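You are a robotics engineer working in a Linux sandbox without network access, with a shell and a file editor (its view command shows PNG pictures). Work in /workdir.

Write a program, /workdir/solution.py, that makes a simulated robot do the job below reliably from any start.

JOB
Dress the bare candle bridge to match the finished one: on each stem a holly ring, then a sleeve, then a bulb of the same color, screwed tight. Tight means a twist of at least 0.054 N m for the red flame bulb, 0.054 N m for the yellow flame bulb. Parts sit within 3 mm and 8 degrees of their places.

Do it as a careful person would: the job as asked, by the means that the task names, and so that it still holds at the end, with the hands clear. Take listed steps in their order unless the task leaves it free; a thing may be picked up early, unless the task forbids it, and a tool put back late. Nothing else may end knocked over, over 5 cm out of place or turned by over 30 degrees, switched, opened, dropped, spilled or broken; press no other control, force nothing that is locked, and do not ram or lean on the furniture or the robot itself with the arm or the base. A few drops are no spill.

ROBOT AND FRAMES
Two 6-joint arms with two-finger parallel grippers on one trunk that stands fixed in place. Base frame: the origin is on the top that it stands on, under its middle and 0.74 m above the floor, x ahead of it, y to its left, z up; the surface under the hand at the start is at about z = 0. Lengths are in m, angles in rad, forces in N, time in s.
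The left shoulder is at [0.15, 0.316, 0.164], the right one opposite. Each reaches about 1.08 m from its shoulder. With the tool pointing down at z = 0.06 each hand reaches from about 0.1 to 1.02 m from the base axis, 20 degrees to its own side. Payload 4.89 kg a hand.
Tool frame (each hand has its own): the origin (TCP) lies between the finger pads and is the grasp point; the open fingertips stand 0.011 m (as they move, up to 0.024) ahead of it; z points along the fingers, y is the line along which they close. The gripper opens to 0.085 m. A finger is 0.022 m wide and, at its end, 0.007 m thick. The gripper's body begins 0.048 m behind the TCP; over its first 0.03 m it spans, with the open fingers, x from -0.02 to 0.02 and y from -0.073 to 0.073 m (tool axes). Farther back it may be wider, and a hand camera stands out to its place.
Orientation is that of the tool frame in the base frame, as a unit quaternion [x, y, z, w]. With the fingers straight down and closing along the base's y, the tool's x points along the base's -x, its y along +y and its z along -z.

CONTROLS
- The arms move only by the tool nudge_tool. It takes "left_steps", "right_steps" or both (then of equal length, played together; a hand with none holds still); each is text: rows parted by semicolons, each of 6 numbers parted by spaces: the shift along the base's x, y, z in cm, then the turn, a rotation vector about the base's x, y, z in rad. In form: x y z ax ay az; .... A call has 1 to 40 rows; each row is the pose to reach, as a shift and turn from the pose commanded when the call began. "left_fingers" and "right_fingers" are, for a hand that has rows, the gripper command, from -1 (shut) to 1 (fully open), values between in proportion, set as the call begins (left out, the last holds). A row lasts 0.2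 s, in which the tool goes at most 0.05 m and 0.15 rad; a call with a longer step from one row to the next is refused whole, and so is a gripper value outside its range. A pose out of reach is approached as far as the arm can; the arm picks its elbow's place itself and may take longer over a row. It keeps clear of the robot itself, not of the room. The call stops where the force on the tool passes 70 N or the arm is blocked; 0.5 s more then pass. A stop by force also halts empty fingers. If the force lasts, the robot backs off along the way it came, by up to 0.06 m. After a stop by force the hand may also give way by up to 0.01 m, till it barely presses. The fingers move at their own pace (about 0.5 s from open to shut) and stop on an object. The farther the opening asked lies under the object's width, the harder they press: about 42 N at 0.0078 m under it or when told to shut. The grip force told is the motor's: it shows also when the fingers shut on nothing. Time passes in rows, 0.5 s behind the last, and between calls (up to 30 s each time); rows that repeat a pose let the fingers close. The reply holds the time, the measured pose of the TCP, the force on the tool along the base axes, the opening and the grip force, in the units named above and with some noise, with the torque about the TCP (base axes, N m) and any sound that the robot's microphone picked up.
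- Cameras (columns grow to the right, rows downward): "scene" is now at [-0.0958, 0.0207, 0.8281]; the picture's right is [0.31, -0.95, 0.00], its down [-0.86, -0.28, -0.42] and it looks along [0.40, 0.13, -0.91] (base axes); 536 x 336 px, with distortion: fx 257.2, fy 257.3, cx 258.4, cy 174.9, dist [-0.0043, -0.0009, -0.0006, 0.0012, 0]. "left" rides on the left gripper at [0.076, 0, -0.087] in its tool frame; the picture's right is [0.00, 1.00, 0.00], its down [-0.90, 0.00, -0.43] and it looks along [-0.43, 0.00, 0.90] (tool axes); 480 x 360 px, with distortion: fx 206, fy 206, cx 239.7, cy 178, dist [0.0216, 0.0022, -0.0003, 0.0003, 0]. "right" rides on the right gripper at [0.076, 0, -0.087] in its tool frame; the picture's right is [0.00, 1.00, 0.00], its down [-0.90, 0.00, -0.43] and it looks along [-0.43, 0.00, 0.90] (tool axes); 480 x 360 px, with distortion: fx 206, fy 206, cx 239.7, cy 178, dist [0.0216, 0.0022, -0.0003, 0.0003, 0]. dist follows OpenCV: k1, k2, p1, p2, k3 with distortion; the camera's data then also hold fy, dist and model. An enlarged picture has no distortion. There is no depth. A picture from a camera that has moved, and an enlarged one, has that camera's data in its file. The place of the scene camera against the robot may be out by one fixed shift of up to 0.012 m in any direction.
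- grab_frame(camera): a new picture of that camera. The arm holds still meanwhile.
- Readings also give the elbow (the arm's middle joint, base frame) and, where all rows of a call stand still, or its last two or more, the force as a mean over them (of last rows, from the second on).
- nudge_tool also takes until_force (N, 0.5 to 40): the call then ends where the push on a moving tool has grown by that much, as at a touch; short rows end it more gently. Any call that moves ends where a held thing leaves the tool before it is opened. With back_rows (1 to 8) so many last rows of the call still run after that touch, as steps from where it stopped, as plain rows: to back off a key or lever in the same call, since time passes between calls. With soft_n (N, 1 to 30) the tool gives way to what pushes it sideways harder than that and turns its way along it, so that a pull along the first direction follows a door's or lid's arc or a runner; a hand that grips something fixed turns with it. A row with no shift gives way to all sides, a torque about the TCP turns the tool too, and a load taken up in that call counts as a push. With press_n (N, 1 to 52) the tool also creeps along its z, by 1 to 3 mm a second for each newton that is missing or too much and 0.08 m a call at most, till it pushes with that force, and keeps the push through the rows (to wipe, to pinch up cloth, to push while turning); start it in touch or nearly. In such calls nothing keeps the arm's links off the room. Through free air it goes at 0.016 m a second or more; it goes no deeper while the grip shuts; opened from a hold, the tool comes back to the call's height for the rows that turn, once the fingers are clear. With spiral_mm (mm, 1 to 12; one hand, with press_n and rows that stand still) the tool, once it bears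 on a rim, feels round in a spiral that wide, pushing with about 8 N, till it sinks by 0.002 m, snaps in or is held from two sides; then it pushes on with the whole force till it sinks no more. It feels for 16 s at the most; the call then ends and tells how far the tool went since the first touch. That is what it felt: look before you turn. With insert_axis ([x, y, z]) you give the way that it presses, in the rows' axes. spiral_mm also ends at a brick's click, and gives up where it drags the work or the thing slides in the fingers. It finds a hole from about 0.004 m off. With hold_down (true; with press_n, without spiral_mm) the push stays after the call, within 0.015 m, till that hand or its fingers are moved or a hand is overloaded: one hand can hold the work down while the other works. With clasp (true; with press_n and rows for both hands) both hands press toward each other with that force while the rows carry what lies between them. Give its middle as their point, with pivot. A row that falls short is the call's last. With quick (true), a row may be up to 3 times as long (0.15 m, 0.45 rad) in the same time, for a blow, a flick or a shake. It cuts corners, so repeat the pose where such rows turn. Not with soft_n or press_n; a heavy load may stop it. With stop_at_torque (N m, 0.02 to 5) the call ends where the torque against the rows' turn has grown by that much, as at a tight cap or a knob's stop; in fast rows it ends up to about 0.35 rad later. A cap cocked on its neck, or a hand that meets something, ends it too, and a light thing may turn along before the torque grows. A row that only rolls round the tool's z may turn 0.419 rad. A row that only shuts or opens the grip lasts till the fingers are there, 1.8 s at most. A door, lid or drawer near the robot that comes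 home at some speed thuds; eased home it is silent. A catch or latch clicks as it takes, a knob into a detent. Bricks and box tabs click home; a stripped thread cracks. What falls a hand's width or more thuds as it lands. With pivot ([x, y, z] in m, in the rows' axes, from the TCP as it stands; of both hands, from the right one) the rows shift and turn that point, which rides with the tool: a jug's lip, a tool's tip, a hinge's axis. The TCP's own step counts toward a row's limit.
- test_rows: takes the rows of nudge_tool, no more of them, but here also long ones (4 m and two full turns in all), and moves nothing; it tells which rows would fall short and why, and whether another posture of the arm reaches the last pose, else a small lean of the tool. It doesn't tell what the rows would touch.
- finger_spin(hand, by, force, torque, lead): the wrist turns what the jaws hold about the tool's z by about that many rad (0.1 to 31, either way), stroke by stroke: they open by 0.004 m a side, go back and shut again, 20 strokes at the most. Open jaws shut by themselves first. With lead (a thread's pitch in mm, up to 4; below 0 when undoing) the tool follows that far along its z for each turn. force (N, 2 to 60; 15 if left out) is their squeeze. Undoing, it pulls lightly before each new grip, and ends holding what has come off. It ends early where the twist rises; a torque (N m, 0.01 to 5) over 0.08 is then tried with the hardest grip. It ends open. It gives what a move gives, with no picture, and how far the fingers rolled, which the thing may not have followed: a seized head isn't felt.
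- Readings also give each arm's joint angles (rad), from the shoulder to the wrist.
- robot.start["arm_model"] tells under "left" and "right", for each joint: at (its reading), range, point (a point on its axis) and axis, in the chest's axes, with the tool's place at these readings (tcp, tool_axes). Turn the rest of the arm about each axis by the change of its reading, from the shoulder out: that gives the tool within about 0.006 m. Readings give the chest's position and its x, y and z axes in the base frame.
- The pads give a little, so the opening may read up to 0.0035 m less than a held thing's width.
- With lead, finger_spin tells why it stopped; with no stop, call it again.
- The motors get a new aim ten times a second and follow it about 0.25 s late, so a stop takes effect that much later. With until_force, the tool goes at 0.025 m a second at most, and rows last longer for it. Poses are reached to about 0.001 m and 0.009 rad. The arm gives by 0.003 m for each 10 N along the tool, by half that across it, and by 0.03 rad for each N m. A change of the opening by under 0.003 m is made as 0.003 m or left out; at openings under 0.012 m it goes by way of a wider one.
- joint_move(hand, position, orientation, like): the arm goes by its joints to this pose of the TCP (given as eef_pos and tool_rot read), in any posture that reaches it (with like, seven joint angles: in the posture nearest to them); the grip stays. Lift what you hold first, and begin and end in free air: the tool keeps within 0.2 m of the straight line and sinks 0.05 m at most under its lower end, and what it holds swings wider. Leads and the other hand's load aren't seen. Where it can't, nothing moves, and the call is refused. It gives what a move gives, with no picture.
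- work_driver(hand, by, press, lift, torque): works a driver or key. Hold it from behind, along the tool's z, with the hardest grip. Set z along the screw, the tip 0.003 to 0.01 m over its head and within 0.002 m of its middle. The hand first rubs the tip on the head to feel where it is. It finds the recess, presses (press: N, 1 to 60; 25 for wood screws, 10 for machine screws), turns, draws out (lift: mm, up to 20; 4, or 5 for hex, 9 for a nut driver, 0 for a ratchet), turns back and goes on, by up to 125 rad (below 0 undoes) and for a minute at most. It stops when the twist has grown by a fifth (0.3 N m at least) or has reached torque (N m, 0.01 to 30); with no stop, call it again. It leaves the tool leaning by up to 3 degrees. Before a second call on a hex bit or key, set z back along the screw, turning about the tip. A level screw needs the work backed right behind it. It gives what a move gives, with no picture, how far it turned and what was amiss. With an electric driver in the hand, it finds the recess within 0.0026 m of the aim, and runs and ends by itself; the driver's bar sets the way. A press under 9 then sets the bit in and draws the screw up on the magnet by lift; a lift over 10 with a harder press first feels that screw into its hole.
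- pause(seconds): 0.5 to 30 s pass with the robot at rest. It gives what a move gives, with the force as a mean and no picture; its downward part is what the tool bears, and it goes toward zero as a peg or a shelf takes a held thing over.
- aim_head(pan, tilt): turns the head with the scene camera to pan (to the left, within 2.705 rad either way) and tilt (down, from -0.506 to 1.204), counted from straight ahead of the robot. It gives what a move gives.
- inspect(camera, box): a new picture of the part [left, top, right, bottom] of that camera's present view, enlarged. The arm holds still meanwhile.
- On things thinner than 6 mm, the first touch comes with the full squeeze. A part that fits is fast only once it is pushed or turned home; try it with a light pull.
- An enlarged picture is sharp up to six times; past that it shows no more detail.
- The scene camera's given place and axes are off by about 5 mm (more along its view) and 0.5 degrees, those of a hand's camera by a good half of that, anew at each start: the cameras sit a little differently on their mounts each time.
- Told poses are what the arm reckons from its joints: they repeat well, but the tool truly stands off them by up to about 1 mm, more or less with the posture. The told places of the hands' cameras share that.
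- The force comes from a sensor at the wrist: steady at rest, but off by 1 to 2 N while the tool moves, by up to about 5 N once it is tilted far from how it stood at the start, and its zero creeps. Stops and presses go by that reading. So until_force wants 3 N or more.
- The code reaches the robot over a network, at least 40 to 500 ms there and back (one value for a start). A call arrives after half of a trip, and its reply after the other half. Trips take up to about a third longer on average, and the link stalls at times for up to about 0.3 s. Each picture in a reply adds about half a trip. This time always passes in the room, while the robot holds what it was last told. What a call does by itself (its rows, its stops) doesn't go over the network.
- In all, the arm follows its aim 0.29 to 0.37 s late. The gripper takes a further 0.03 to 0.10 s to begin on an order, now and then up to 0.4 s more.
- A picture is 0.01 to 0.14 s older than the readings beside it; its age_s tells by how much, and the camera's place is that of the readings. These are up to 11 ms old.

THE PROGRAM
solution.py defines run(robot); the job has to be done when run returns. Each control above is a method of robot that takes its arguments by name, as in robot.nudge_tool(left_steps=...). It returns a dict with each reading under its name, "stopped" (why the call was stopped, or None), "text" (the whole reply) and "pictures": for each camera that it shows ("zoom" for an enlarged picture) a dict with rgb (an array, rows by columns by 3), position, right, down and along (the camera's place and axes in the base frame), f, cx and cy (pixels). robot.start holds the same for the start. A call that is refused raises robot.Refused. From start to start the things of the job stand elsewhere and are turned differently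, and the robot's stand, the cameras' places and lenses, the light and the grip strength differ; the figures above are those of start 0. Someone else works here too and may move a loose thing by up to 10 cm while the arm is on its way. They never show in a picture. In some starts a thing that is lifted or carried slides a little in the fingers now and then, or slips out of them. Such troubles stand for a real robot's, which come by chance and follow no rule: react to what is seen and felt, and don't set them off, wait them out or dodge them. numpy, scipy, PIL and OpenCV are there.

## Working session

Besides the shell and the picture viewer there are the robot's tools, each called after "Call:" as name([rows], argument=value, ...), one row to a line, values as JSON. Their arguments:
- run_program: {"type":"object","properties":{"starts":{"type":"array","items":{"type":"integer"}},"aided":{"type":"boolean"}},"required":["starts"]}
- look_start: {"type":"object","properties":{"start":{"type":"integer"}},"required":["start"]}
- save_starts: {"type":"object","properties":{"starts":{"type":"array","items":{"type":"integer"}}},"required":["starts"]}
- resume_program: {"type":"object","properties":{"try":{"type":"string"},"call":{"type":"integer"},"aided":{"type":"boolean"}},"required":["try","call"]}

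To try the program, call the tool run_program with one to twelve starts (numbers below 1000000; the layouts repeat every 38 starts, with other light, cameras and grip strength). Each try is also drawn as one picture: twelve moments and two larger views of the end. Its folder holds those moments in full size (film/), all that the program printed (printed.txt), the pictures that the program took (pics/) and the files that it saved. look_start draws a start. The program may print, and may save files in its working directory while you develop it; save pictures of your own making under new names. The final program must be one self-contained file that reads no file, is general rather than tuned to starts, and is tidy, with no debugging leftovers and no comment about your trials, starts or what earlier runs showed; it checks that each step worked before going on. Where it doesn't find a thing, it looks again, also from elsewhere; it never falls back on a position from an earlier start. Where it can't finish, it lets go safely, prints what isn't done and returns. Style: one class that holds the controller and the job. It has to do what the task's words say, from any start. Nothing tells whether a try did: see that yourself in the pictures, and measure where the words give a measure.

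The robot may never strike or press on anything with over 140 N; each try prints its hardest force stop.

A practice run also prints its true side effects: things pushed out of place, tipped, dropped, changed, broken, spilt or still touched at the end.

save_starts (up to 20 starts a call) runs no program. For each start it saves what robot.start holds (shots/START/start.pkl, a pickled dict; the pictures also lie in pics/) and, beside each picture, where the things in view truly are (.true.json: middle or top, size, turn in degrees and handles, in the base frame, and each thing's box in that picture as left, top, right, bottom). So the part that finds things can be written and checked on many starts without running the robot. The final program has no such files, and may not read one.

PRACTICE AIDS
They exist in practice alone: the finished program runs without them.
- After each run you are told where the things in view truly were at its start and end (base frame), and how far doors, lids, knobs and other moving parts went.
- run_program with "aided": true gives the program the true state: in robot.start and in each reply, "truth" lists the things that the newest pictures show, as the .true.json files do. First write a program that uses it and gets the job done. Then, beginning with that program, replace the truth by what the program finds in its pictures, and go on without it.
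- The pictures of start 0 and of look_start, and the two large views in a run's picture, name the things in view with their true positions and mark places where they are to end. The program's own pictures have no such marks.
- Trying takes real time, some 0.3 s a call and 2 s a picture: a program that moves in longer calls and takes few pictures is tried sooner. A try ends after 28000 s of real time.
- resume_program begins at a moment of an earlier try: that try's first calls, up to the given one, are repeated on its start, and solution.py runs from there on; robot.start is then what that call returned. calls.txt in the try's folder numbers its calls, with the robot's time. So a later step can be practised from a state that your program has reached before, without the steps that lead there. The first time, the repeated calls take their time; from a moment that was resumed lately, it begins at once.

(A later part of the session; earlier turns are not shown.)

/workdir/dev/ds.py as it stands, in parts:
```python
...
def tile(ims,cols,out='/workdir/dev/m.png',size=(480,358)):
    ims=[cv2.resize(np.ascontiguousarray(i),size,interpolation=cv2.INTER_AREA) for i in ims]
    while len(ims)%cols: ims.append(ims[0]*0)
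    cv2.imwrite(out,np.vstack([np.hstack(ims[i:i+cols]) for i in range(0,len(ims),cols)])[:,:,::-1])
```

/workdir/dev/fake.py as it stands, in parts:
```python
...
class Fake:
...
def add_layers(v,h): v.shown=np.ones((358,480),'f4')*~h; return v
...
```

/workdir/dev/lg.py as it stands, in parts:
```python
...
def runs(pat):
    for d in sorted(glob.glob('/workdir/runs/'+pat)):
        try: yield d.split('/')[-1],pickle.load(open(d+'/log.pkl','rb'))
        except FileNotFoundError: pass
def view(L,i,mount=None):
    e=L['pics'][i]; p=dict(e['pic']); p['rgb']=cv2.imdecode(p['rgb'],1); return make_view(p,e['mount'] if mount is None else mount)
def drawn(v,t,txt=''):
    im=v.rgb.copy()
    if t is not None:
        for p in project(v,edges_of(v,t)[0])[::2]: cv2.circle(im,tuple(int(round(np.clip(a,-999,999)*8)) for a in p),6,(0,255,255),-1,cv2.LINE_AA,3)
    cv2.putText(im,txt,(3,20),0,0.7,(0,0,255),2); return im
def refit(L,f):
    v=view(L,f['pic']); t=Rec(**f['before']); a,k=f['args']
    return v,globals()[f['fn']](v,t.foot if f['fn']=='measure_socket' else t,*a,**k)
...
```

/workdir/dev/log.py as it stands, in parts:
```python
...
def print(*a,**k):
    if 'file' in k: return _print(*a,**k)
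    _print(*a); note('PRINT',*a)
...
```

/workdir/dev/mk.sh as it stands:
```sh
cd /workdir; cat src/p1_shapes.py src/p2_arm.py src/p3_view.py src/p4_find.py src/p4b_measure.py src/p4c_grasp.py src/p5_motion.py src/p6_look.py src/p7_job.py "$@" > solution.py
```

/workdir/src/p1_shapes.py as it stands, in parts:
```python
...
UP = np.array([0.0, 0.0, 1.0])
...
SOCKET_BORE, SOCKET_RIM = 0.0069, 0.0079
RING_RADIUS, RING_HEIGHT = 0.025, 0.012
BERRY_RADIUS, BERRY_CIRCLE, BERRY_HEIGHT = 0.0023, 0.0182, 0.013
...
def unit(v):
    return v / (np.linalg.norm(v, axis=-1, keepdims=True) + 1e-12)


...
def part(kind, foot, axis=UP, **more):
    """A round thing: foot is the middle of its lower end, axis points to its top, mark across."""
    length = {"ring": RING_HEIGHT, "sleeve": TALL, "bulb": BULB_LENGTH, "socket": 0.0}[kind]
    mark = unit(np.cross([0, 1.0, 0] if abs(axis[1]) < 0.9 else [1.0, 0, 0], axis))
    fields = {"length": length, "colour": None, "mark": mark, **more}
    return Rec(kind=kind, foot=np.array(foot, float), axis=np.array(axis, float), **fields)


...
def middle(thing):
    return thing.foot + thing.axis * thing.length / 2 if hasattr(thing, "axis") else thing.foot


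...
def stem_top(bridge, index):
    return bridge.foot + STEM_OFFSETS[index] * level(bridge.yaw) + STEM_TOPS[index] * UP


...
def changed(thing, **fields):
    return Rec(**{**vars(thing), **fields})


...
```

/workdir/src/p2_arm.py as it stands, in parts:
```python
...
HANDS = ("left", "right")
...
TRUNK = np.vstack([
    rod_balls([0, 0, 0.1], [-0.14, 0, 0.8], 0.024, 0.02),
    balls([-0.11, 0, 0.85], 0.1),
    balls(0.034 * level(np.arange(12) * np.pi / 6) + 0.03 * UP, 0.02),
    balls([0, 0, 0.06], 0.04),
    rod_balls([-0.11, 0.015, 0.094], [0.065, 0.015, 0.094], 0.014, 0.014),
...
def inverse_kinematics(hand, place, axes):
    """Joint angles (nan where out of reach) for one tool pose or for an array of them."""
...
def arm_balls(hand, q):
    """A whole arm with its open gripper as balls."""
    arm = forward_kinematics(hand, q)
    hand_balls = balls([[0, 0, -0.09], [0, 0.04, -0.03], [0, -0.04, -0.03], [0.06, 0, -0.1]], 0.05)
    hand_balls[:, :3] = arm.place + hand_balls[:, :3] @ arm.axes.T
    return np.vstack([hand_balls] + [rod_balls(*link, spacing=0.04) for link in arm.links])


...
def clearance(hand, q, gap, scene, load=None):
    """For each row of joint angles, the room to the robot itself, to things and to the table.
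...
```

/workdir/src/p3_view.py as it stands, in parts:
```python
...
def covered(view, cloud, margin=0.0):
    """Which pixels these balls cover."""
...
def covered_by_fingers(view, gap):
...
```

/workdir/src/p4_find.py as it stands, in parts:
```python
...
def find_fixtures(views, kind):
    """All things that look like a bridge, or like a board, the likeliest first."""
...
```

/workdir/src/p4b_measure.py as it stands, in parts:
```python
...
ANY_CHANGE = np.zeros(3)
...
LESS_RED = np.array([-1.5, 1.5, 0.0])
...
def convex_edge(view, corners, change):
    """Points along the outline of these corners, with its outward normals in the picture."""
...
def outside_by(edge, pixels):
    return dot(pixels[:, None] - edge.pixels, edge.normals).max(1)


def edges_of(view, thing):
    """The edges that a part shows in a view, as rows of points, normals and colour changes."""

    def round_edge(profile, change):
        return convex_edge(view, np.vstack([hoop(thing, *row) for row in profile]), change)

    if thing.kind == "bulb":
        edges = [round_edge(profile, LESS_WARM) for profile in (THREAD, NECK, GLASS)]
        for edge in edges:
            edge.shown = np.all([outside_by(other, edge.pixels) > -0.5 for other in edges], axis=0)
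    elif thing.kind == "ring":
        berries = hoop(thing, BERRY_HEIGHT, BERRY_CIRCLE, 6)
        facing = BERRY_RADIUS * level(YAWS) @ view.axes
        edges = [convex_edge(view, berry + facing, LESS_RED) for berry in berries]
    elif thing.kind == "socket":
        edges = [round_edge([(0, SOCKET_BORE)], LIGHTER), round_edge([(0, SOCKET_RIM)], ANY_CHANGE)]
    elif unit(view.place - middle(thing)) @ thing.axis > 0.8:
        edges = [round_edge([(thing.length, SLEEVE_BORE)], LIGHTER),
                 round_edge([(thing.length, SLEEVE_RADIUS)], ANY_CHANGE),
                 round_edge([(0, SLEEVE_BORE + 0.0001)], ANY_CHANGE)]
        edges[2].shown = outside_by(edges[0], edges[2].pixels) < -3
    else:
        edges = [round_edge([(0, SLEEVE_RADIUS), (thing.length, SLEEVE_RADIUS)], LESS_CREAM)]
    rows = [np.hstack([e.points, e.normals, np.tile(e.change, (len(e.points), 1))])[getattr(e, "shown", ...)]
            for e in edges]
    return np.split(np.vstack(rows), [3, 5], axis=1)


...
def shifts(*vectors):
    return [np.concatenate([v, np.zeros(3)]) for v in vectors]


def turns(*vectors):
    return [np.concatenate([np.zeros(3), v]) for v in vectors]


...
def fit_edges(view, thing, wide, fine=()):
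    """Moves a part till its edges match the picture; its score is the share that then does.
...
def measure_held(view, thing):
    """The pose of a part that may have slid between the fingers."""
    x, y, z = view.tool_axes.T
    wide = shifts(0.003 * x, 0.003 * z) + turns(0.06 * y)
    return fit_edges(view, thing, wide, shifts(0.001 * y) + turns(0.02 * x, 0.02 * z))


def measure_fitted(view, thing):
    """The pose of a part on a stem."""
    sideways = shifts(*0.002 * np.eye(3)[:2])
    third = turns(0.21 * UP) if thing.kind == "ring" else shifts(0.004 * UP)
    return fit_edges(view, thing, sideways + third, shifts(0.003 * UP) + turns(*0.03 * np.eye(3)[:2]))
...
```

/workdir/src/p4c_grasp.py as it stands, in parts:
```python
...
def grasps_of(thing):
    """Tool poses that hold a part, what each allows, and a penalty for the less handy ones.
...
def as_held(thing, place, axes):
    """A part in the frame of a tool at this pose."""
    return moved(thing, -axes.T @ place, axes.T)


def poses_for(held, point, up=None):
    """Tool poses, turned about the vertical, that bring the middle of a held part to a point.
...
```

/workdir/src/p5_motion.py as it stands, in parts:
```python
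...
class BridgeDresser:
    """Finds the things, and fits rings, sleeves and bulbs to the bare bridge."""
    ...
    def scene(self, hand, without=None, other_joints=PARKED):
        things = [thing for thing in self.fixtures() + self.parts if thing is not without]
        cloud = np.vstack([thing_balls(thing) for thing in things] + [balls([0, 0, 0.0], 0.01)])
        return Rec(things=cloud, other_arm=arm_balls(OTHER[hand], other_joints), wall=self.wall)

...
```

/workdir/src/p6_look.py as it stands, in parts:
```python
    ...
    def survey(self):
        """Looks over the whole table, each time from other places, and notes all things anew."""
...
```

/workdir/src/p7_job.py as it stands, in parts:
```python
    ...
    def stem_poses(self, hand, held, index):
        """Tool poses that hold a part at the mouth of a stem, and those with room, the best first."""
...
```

```bash
cd /workdir; cat > dev/t20.py <<'E'
import sys
src=open('dev/fake.py').read().split('for a in sys.argv')[0]
exec(src)
np.set_printoptions(precision=4,suppress=True,linewidth=200)
for n in (0,3,5,7):
    W=Fake(n,n); d=BridgeDresser(W); d.survey()
    print(n,d.bare.foot,d.bare.yaw)
    ring=[p for p in d.parts if p.kind=='ring'][0]; g=grasps_of(ring)
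    d.parts=[]
    for gi in (0,24):
      held=as_held(ring,g.places[gi],g.axes[gi])
      for hand in HANDS:
        top=stem_top(d.bare,1); places,axes=poses_for(held,top+0.006*UP)
        q=inverse_kinematics(hand,places-0.097*UP,axes)
        c=clearance(hand,q,0.058,d.scene(hand))
        print(gi,hand,[len(d.stem_poses(hand,held,i)[2]) for i in range(3)]); print((c[:,:2].T*1000).round().astype(int))
E
python3 dev/t20.py
```

```text
0 [0.252 0.09  0.   ] -1.6057029118347832
0 left [5, 0, 11]
[[   20    20    20    20    20    20    20     4    -3 -1000 -1000    20    20    20    20    20    20    20    20    20    20    20    20    20]
 [    0     0     0     0     0     0     0     0     0 -1000 -1000     0     0     0     0     0     0     0     0     0     0     0     0     0]]
0 right [11, 0, 9]
[[   20    20    20    20    20    20    20    20    20    20    20    20    20    20    20 -1000 -1000    20    20    20    20    20    20    20]
 [    0     0     0     0     0     0     0     0     0     0     0     0     0     0     0 -1000 -1000     0     0     0     0     0     0     0]]
24 left [5, 16, 11]
[[   20    20    20    20    20    20    -8 -1000 -1000 -1000 -1000    20    20    20    20    20    20    20    20    20    20    20    20    20]
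 [    2     1    -2     1     1     1     1 -1000 -1000 -1000 -1000     1     2     1    -2     1     1     1     1     1     1    -2     1     1]]
24 right [11, 18, 9]
[[   20    20    20    20    20    20    20    20    20    20    20    20    16    20    20 -1000 -1000    20    20    20    20    20    20    20]
 [    2     1    -2     1     1     1     1     1     1    -2     1     1     2     1    -2 -1000 -1000     1     1     1     1    -2     1     1]]
3 [ 0.369 -0.096  0.   ] -1.954768762233649
0 left [10, 0, 12]
[[   20    20    20    20    20    20    20    20    20 -1000    20    20    20    20    20    20    20    20    20    20    20    20    20    20]
 [    0     0     0     0     0     0     0     0     0 -1000     0     0     0     0     0     0     0     0     0     0     0     0     0     0]]
0 right [12, 0, 8]
[[   20    20    20    20    20    20    20    20    20    20    20    20    20    20 -1000    20    20    20    20    20    20    20    20    20]
 [    0     0     0     0     0     0     0     0     0     0     0     0     0     0 -1000     0     0     0     0     0     0     0     0     0]]
24 left [10, 19, 12]
[[   20    20    20    20    20    20    20    20    20 -1000    20    20    20    20    20    20    20    20    20    20    20    20    20    20]
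 [    1    -5     1     1     2     2     1     1    -5 -1000     1     1     1    -5     1     1     2     2     1     1    -5     1     1     1]]
24 right [12, 19, 7]
[[   20    20    20    20    20    20    20    20    20    20    20    20    20    20 -1000    20    20    20    20    20    20    20    20    20]
 [    1    -5     1     1     2     2     1     1    -5     1     1     1     1    -5 -1000     1     2     2     1     1    -5     1     1     1]]
5 [ 0.37  -0.165  0.   ] -3.1066860685499065
0 left [4, 0, 9]
[[   20    20    20    20    20    20    20    20 -1000 -1000    20    20    20    20    20    20    20    20    20    20    20    20    20    20]
 [    0     0     0     0     0     0     0     0 -1000 -1000     0     0     0     0     0     0     0     0     0     0     0     0     0     0]]
0 right [4, 0, 6]
[[   20    20    20    20    20    20    20    20    20    20    20    20    20 -1000 -1000    17    20    20    20    20    20    20    20    20]
 [    0     0     0     0     0     0     0     0     0     0     0     0     0 -1000 -1000     0     0     0     0     0     0     0     0     0]]
24 left [1, 17, 9]
[[   20    20    20    20    20    20    20    20 -1000 -1000    20    20    20    20    20    20    20    20    20    20    20    20    20    20]
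 [    1     1     1     1    -2     1     2     1 -1000 -1000     1     1     1     1     1     1    -2     1     2     1     1    -2     1     1]]
24 right [3, 17, 5]
[[   20    20    20    20    20    20    20    20    20    20    20    20    20 -1000 -1000 -1000   -10    20    20    20    20    20    20    20]
 [    1     1     1     1    -2     1     2     1     1    -2     1     1     1 -1000 -1000 -1000    -2     1     2     1     1    -2     1     1]]
7 [ 0.255 -0.028  0.   ] -0.12217304763960307
0 left [7, 0, 12]
[[   20    20    20    20    20    20    20    20 -1000 -1000    20    20    20    20    20    20    20    20    20    20    20    20    20    20]
 [    0     0     0     0     0     0     0     0 -1000 -1000     0     0     0     0     0     0     0     0     0     0     0     0     0     0]]
0 right [7, 0, 12]
[[   20    20    20    20    20    20    20    20    20    20    20    20    20    20    20 -1000    20    20    20    20    20    20    20    20]
 [    0     0     0     0     0     0     0     0     0     0     0     0     0     0     0 -1000     0     0     0     0     0     0     0     0]]
24 left [4, 19, 12]
[[   20    20    20    20    20    20    20    20 -1000 -1000    20    20    20    20    20    20    20    20    20    20    20    20    20    20]
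 [    2     1     1    -5     1     1     1     1 -1000 -1000     1     2     2     1     1    -5     1     1     1     1    -5     1     1     2]]
24 right [2, 20, 12]
[[   20    20    20    20    20    20    20    20    20    20    20    20    20    20    20 -1000    19    19    20    20    20    20    20    20]
 [    2     1     1    -5     1     1     1     1    -5     1     1     2     2     1     1 -1000     1     1     1     1    -5     1     1     2]]
```

```bash
cd /workdir; sed -i 's/^BERRY_RADIUS, BERRY_CIRCLE, BERRY_HEIGHT = .*/BERRY_RADIUS, BERRY_CIRCLE, BERRY_HEIGHT = 0.0027, 0.0184, 0.013/; s/^SOCKET_BORE, SOCKET_RIM = .*/SOCKET_BORE, SOCKET_RIM = 0.007, 0.0079/' src/p1_shapes.py; cut -c1-200 runs/020_start3/log.txt | sed -n 14,62p; cat dev/ds.py | head -40
```

```text
  69.9 #24 calibrate right
  93.6   mount [1.2, 0.7, -5.2, 1.5, 2.3, 0.5] bare [368.6, -97.2, 0.0]
 101.6 #41 calibrate left
 125.7   mount [1.5, -2.7, -2.6, 0.9, 0.7, 0.2] bare [369.4, -96.3, 0.0]
 125.7 #57 examine left ('ring', None, 0.012, [130.1, 229.1, 6.0], [0.0, -0.0, 1.0])
 129.7   fit examine ring pic 35 score 0.38 at [128.0, 232.7, 10.6] dfoot [0.3, 0.6, 4.6] daxis 0.9 z 1.000
 129.7 PRINT Trying again: what looked like a ring is none.
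 129.7 #60 examine left ('ring', None, 0.012, [148.1, 73.4, 6.0], [0.0, -0.0, 1.0])
 133.9   fit examine ring pic 37 score 0.35 at [148.1, 73.0, 11.1] dfoot [-0.4, 1.3, 5.1] daxis 0.8 z 1.000
 133.9 PRINT Trying again: what looked like a ring is none.
 133.9 #63 examine left ('ring', None, 0.012, [127.5, 230.8, 6.0], [-0.0, -0.01, 1.0])
 138.4   fit examine ring pic 39 score 0.40 at [127.9, 232.4, 10.6] dfoot [0.2, 0.5, 4.6] daxis 0.8 z 1.000
 138.4 #66 pick left ('ring', None, 0.012, [127.9, 232.4, 6.0], [0.01, -0.01, 1.0])
 142.5   fit pick ring pic 40 score 0.34 at [126.9, 233.8, 9.5] dfoot [-1.1, 1.4, 3.5] daxis 0.5 z 1.000
 142.5 PRINT Trying again: the ring is no longer where it was.
 144.2   #70 set_fingers p [130.1, 228.6, 69.5] F [1.0, 0.8, 1.0] Tz 0.1 gap 0.0584
 146.1 #71 examine left ('ring', None, 0.012, [148.3, 73.3, 6.0], [0.0, -0.0, 1.0])
 149.2   fit examine ring pic 42 score 0.37 at [148.2, 72.8, 11.5] dfoot [-0.3, 1.0, 5.5] daxis 0.7 z 1.000
 149.2 PRINT Trying again: what looked like a ring is none.
 149.2 #74 examine left ('ring', None, 0.012, [127.6, 230.7, 6.0], [0.01, -0.01, 1.0])
 153.1   fit examine ring pic 44 score 0.47 at [127.7, 232.6, 10.6] dfoot [0.3, 0.6, 4.6] daxis 0.9 z 1.000
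 153.1 #77 pick left ('ring', None, 0.012, [127.7, 232.6, 6.0], [0.01, -0.01, 1.0])
 157.2   fit pick ring pic 45 score 0.46 at [127.1, 233.8, 10.4] dfoot [-0.6, 1.2, 4.4] daxis 0.3 z 1.000
 159.7   #81 pick p [129.3, 229.0, 36.9] F [0.5, 0.9, 0.9] Tz 0.08 gap 0.0584
 161.5   #82 pick p [130.4, 230.2, 23.9] F [0.4, 0.5, 0.5] Tz 0.06 gap 0.0584
 163.3   #83 set_fingers p [130.6, 230.0, 24.5] F [1.7, 1.2, 3.1] Tz 0.07 gap 0.0483
 166.5   fit measure_held ring pic 46 score 0.36 at [126.8, 234.2, 106.2] dfoot [0.7, 0.9, -0.3] daxis 0.7 z 1.000
 166.5 #86 slip_on left 0
 166.5 #86 enter left 0
 170.3   fit measure_held ring pic 47 score 0.44 at [326.5, -219.9, 129.4] dfoot [0.6, 0.3, -3.1] daxis 1.8 z 0.999
 170.3   fit measure_held ring pic 47 score 0.44 at [326.5, -219.8, 129.5] dfoot [0.2, 0.0, -0.1] daxis 1.1 z 0.999
 170.3   fit locate_stem socket pic 48 score 0.62 at [337.7, -174.6, 96.0] dfoot [-0.3, 0.7, 0.0] daxis 0.0 z 1.000
 176.6   #92 enter p [337.1, -177.3, 106.7] F [-0.4, 0.5, 0.6] Tz -0.02 gap 0.0483
 176.6   depth 10.1
 179.9   #93 slip_on p [337.3, -177.5, 52.9] F [-0.7, 4.6, 1.8] Tz -0.01 gap 0.0483
 181.7   #94 slip_on p [337.1, -177.6, 48.5] F [-1.0, 4.9, 3.4] Tz 0.01 gap 0.0483 stopped in row 6 (left hand): the force on the tool changed by as much as was asked; the commanded pose now lies on t
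 184.3   #95 set_fingers p [337.1, -177.5, 48.6] F [0.1, 0.5, 0.5] Tz 0.01 gap 0.0584
 186.1   fit slip_on ring pic 49 score 0.36 at [338.1, -174.5, 35.4] dfoot [0.3, 0.1, 5.4] daxis 0.7 z 1.000
 186.1 PRINT The ring on stem 1 does not seem to sit right.
 187.8   #98 set_fingers p [336.5, -179.4, 147.2] F [0.1, 0.7, 0.5] Tz -0.01 gap 0.0584
 189.4 #99 examine left ('ring', None, 0.012, [228.7, -34.7, 6.0], [0.01, -0.0, 1.0])
 191.6   fit examine ring pic 51 score 0.32 at [229.3, -34.2, 9.8] dfoot [0.1, 0.1, 3.8] daxis 0.8 z 1.000
 191.6 PRINT Trying again: what looked like a ring is none.
 191.6 PRINT Trying again: no ring that is still needed was found within reach.
 191.6 #102 survey left
 229.2   bare [367.5, -97.5, 0.0] 1.18 0.87 fin [558.0, -130.5, 0.0] 0.69 ['red', 'yellow', 'red'] boards 2
 229.2   part bulb red 0.057 [345.2, -292.1, 11.0] [0.68, -0.74, -0.01] 0.93
 229.2   part bulb red 0.057 [137.8, -273.2, 11.0] [-1.0, 0.05, 0.0] 0.92
 229.2   part ring None 0.012 [227.8, -36.5, 6.0] [0.01, -0.01, 1.0] 0.89
import pickle,glob,numpy as np,cv2
def logs(pat='runs/019_start*'):
    for d in sorted(glob.glob('/workdir/'+pat)):
        try: yield int(d.split('start')[-1]),pickle.load(open(d+'/log.pkl','rb'))
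        except FileNotFoundError: pass
def tile(ims,cols,out='/workdir/dev/m.png',size=(480,358)):
    ims=[cv2.resize(np.ascontiguousarray(i),size,interpolation=cv2.INTER_AREA) for i in ims]
    while len(ims)%cols: ims.append(ims[0]*0)
    cv2.imwrite(out,np.vstack([np.hstack(ims[i:i+cols]) for i in range(0,len(ims),cols)])[:,:,::-1])
```

```bash
cd /workdir; cat > dev/t21.py <<'E'
exec(open('dev/lg.py').read())
(n,L),=runs('020_start3'); (n,L1),=runs('020_start1')
ims=[view(L,i).rgb for i in (45,46,47,49)]
ims+=[view(L1,f['pic']).rgb for f in L1['fits'] if f['fn']=='measure_held'][:1]
ims+=[view(L,48).rgb]
tile(ims,3,size=(560,418))
E
python3 dev/t21.py
```

```text
(no output)
```

View /workdir/dev/m.png

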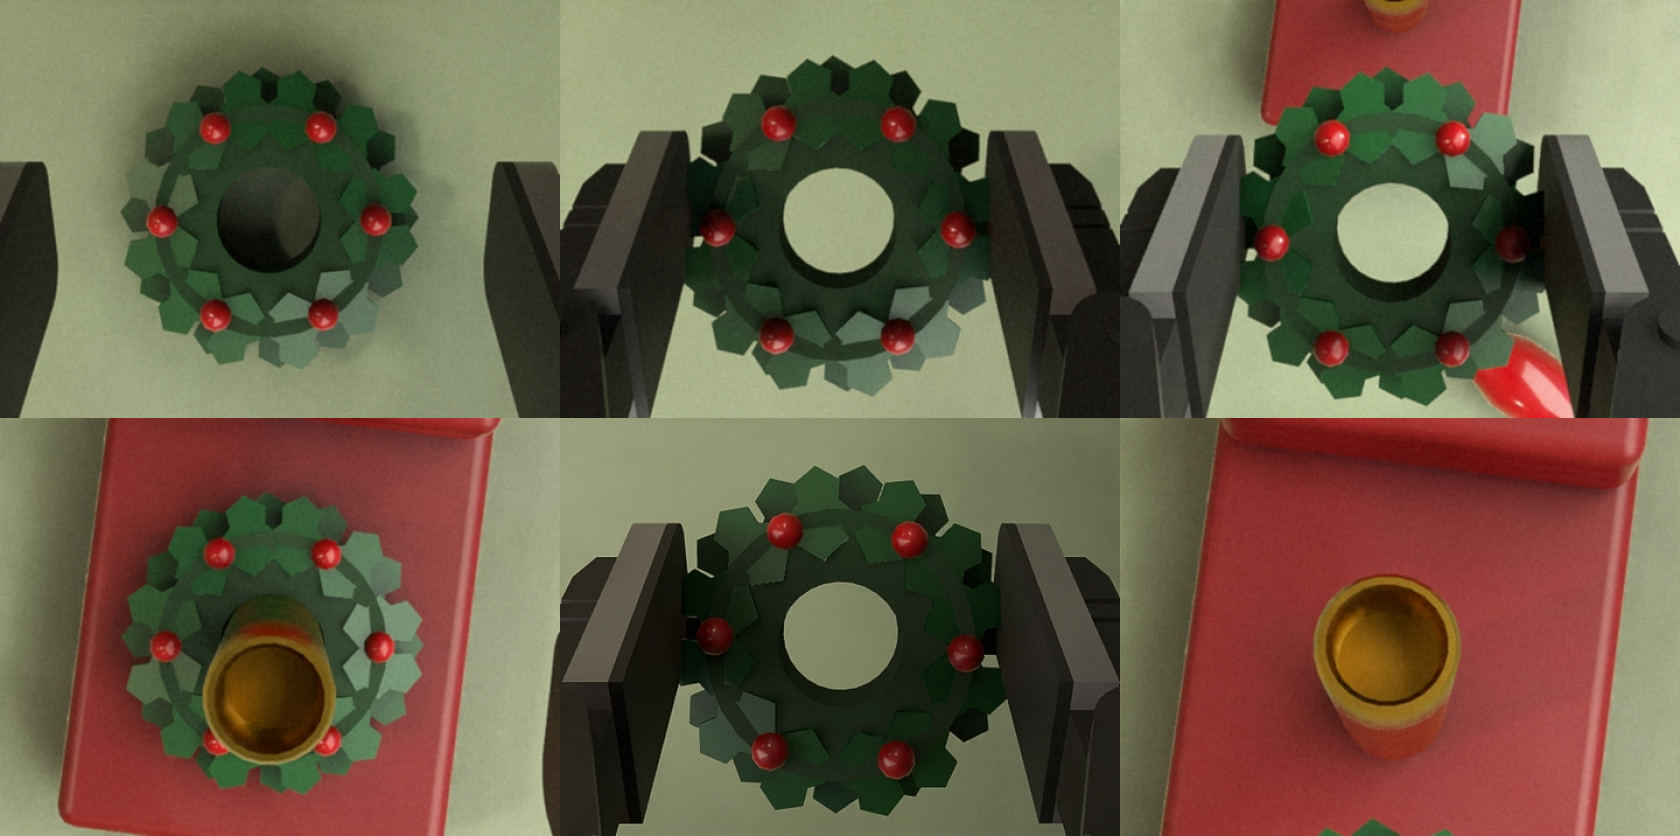

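```bash
cd /workdir; python3 - <<'E'
import re
p='src/p4b_measure.py'; s=open(p).read()
s=s.replace('''        edges = [convex_edge(view, berry + facing, LESS_RED) for berry in berries]
''','''        edges = [convex_edge(view, berry + facing, LESS_RED) for berry in berries]
        if thing.backlit:
            rims = [round_edge([(height, RING_BORE)], ANY_CHANGE) for height in (0, RING_HEIGHT)]
            for rim, other in (rims, rims[::-1]):
                rim.shown = outside_by(other, rim.pixels) < 0
            edges += rims
''')
s=s.replace('''    x, y, z = view.tool_axes.T
    wide = shifts(0.003 * x, 0.003 * z) + turns(0.06 * y)
    return fit_edges(view, thing, wide, shifts(0.001 * y) + turns(0.02 * x, 0.02 * z))
''','''    x, y, z = view.tool_axes.T
    if thing.kind == "ring":
        ray = unit(middle(thing) - view.place)
        wide = shifts(0.003 * np.cross(ray, y), 0.001 * y) + turns(0.21 * thing.axis)
        fine = shifts(0.003 * ray) + turns(0.08 * y, 0.04 * np.cross(y, thing.axis))
        return changed(fit_edges(view, changed(thing, backlit=True), wide, fine), backlit=False)
    wide = shifts(0.003 * x, 0.003 * z) + turns(0.06 * y)
    return fit_edges(view, thing, wide, shifts(0.001 * y) + turns(0.02 * x, 0.02 * z))
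''')
open(p,'w').write(s)
p='src/p1_shapes.py'; s=open(p).read()
s=s.replace('RING_RADIUS, RING_HEIGHT = 0.025, 0.012','RING_RADIUS, RING_BORE, RING_HEIGHT = 0.025, 0.0088, 0.012')
s=s.replace('"colour": None, "mark": mark,','"colour": None, "mark": mark, "backlit": False,')
open(p,'w').write(s)
E
cat > dev/t22.py <<'E'
exec(open('dev/lg.py').read())
Ls=list(runs('020_start*'))
for RING_BORE,RH in ((0.0086,0.012),(0.0088,0.012),(0.009,0.012),(0.0088,0.010),(0.009,0.010)):
  RING_HEIGHT=RH
  print(RING_BORE,RH); ims=[]
  for n,L in Ls:
    seen=set()
    for f in L['fits']:
        if f['fn']!='measure_held' or f['pic'] in seen: continue
        seen.add(f['pic'])
        if len(seen)>3: break
        f['before']['backlit']=False
        v,t=refit(L,f); t=measure_held(v,t); a=v.tool_axes.T@t.axis
        print('  ',n,f['pic'],'%.2f'%t.score,np.round(1000*v.tool_axes.T@(t.foot-v.tool_place),1),'lean %.1f roll %.1f'%(np.degrees(np.arctan2(a[0],-a[2])),np.degrees(a[1])))
        ims.append(drawn(v,changed(t,backlit=True),'%.2f'%t.score))
  if (RING_BORE,RH)==(0.0088,0.012): tile(ims[::2][:6],3)
E
python3 dev/t22.py
```

```text
0.0086 0.012
   020_start0 50 0.71 [-7.2 -0.  25. ] lean 33.7 roll 0.6
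   020_start0 51 0.68 [-8.5  0.1 24.1] lean 40.7 roll 0.5
   020_start0 57 0.67 [-8.3  0.3 23.9] lean 29.1 roll -0.6
   020_start1 41 0.68 [-11.4  -0.1  22.7] lean 29.9 roll -0.1
   020_start1 42 0.67 [-11.3  -0.   22.7] lean 29.4 roll -0.4
   020_start1 43 0.67 [-11.3  -0.1  22.7] lean 29.4 roll -0.2
   020_start3 46 0.61 [-8.4 -0.  24. ] lean 29.7 roll 0.0
   020_start3 47 0.57 [-9.8  0.1 23.1] lean 30.6 roll -0.3
   020_start3 67 0.72 [-8.9 -0.3 23.8] lean 32.3 roll 1.9
   020_start4 171 0.67 [-11.2   0.2  26.5] lean 30.2 roll -0.0
   020_start4 172 0.69 [-11.9  -0.1  26.4] lean 33.2 roll 1.3
0.0088 0.012
   020_start0 50 0.72 [-7.5  0.1 24.9] lean 34.8 roll -0.1
   020_start0 51 0.70 [-8.4  0.2 24.3] lean 39.8 roll 0.2
   020_start0 57 0.75 [-8.9  0.5 23.9] lean 31.4 roll -1.7
   020_start1 41 0.72 [-11.7  -0.4  22.6] lean 31.5 roll 1.2
   020_start1 42 0.72 [-11.7  -0.4  22.6] lean 31.5 roll 1.2
   020_start1 43 0.74 [-11.7  -0.4  22.6] lean 31.4 roll 1.2
   020_start3 46 0.65 [-9.  -0.4 23.9] lean 32.3 roll 1.7
   020_start3 47 0.69 [-9.5  0.3 23.1] lean 29.7 roll -1.0
   020_start3 67 0.75 [-8.7 -0.2 23.7] lean 31.6 roll 1.4
   020_start4 171 0.72 [-11.7  -0.   26.4] lean 32.4 roll 1.1
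   020_start4 172 0.76 [-11.6   0.4  26.4] lean 32.3 roll -1.0
0.009 0.012
   020_start0 50 0.76 [-7.6  0.3 24.6] lean 36.1 roll -0.8
   020_start0 51 0.72 [-8.2  0.1 24.4] lean 38.7 roll 0.3
   020_start0 57 0.86 [-8.9  0.2 23.9] lean 31.2 roll -0.1
   020_start1 41 0.85 [-11.6  -0.1  22.6] lean 30.9 roll -0.2
   020_start1 42 0.86 [-11.6  -0.1  22.6] lean 30.9 roll -0.1
   020_start1 43 0.85 [-11.6  -0.1  22.6] lean 30.9 roll -0.1
   020_start3 46 0.78 [-8.8 -0.1 23.8] lean 31.9 roll 0.2
   020_start3 47 0.83 [-9.3 -0.  23.1] lean 28.9 roll 0.3
   020_start3 67 0.86 [-8.6  0.1 23.7] lean 31.1 roll 0.2
   020_start4 171 0.86 [-11.5   0.2  26.5] lean 31.5 roll -0.0
   020_start4 172 0.84 [-11.5   0.2  26.4] lean 31.6 roll 0.1
0.0088 0.01
   020_start0 50 0.72 [-7.5  0.1 24.9] lean 34.8 roll -0.1
   020_start0 51 0.70 [-8.4  0.2 24.3] lean 39.8 roll 0.2
   020_start0 57 0.81 [-8.9  0.5 23.9] lean 31.3 roll -1.7
   020_start1 41 0.79 [-11.6  -0.4  22.6] lean 31.1 roll 1.4
   020_start1 42 0.79 [-11.6  -0.4  22.6] lean 31.1 roll 1.4
   020_start1 43 0.80 [-11.6  -0.4  22.6] lean 31.0 roll 1.5
   020_start3 46 0.68 [-8.6 -0.5 23.9] lean 31.0 roll 2.3
   020_start3 47 0.74 [-9.4  0.3 23.1] lean 29.2 roll -1.4
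   020_start3 67 0.80 [-8.6 -0.2 23.7] lean 31.4 roll 1.6
   020_start4 171 0.78 [-11.6  -0.1  26.4] lean 32.2 roll 1.4
   020_start4 172 0.77 [-11.5   0.5  26.4] lean 32.0 roll -1.2
0.009 0.01
   020_start0 50 0.76 [-7.6  0.3 24.6] lean 36.1 roll -0.8
   020_start0 51 0.72 [-8.1  0.2 24.4] lean 38.7 roll 0.2
   020_start0 57 0.86 [-8.9  0.2 23.9] lean 31.2 roll -0.1
   020_start1 41 0.85 [-11.6  -0.1  22.6] lean 30.8 roll -0.2
   020_start1 42 0.87 [-11.6  -0.1  22.7] lean 30.8 roll -0.2
   020_start1 43 0.85 [-11.6  -0.1  22.7] lean 30.8 roll -0.2
   020_start3 46 0.80 [-8.9 -0.1 23.9] lean 31.7 roll 0.2
   020_start3 47 0.76 [-9.4 -0.  23.1] lean 28.9 roll 0.2
   020_start3 67 0.87 [-8.6  0.1 23.8] lean 31.0 roll 0.2
   020_start4 171 0.85 [-11.5   0.2  26.5] lean 31.5 roll -0.0
   020_start4 172 0.83 [-11.5   0.2  26.4] lean 31.6 roll 0.1
```

```bash
cd /workdir; sed -i 's/RING_RADIUS, RING_BORE, RING_HEIGHT = 0.025, 0.0088, 0.012/RING_RADIUS, RING_BORE, RING_HEIGHT = 0.025, 0.009, 0.012/' src/p1_shapes.py; cat >> dev/lg.py <<'E'
def wide(L,i):
    e=L['pics'][i]; v=view(L,i)
    clouds=[TRUNK]+[arm_balls(h,e['q'][h])[4*(h==e['hand']):] for h in HANDS]
    return add_layers(v,covered(v,np.vstack(clouds),0.004)|covered_by_fingers(v,e['gap']))
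E
cat > dev/t23.py <<'E'
exec(open('dev/lg.py').read())
for n,L in runs('020_start*'):
    V=[wide(L,i) for i in range(10) if L['pics'][i]['wide']]
    print(n,len(V),[(np.round(b.foot[:2],3).tolist(),round(b.yaw,1),round(b.score,2)) for b in find_fixtures(V,'board')],[(np.round(b.foot[:2],3).tolist(),round(b.score,2)) for b in find_fixtures(V,'bridge')])
    if n.endswith('0'): tile([v.rgb for v in V],4,size=(400,300))
E
python3 dev/t23.py; grep -h "board\|holder" dev/lay.txt | awk '{print $1,$2,$3,$4}' | sort | uniq | awk '{printf "%s; ", $0}' | cut -c1-2500
```

```text
020_start0 10 [([0.212, -0.139], np.float64(1.6), 0.89), ([0.28, 0.38], np.float64(1.6), 0.81), ([0.156, -0.528], np.float64(0.0), 0.58), ([0.684, 0.335], np.float64(1.6), 0.54), ([0.684, 0.471], np.float64(1.6), 0.5)] [([0.25, 0.092], 0.81), ([0.511, 0.12], 0.7)]
020_start1 10 [([0.309, -0.291], np.float64(1.6), 0.84), ([0.378, 0.228], np.float64(1.6), 0.84)] [([0.24, -0.02], 0.79), ([0.613, -0.031], 0.55)]
020_start3 10 [([0.258, -0.39], np.float64(1.6), 0.93), ([0.332, 0.129], np.float64(1.5), 0.9)] [([0.369, -0.097], 0.74), ([0.558, -0.132], 0.72)]
020_start4 10 [([0.308, -0.342], np.float64(1.6), 0.84), ([0.324, 0.155], np.float64(1.8), 0.84)] [([0.274, -0.042], 0.72), ([0.615, -0.084], 0.62)]
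bulb holder [0.21, -0.14,; bulb holder [0.21, -0.24,; bulb holder [0.21, -0.34,; bulb holder [0.26, -0.19,; bulb holder [0.26, -0.39,; bulb holder [0.269, -0.321,; bulb holder [0.31, -0.14,; bulb holder [0.31, -0.19,; bulb holder [0.31, -0.24,; bulb holder [0.31, -0.29,; bulb holder [0.31, -0.34,; peg board [0.243, 0.186,; peg board [0.28, 0.18,; peg board [0.28, 0.28,; peg board [0.28, 0.38,; peg board [0.327, 0.156,; peg board [0.33, 0.13,; peg board [0.33, 0.33,; peg board [0.38, 0.18,; peg board [0.38, 0.23,; peg board [0.38, 0.28,; peg board [0.38, 0.33,; peg board [0.38, 0.38,; peg board [0.386, 0.201,; peg board [0.431, 0.279,; 
```

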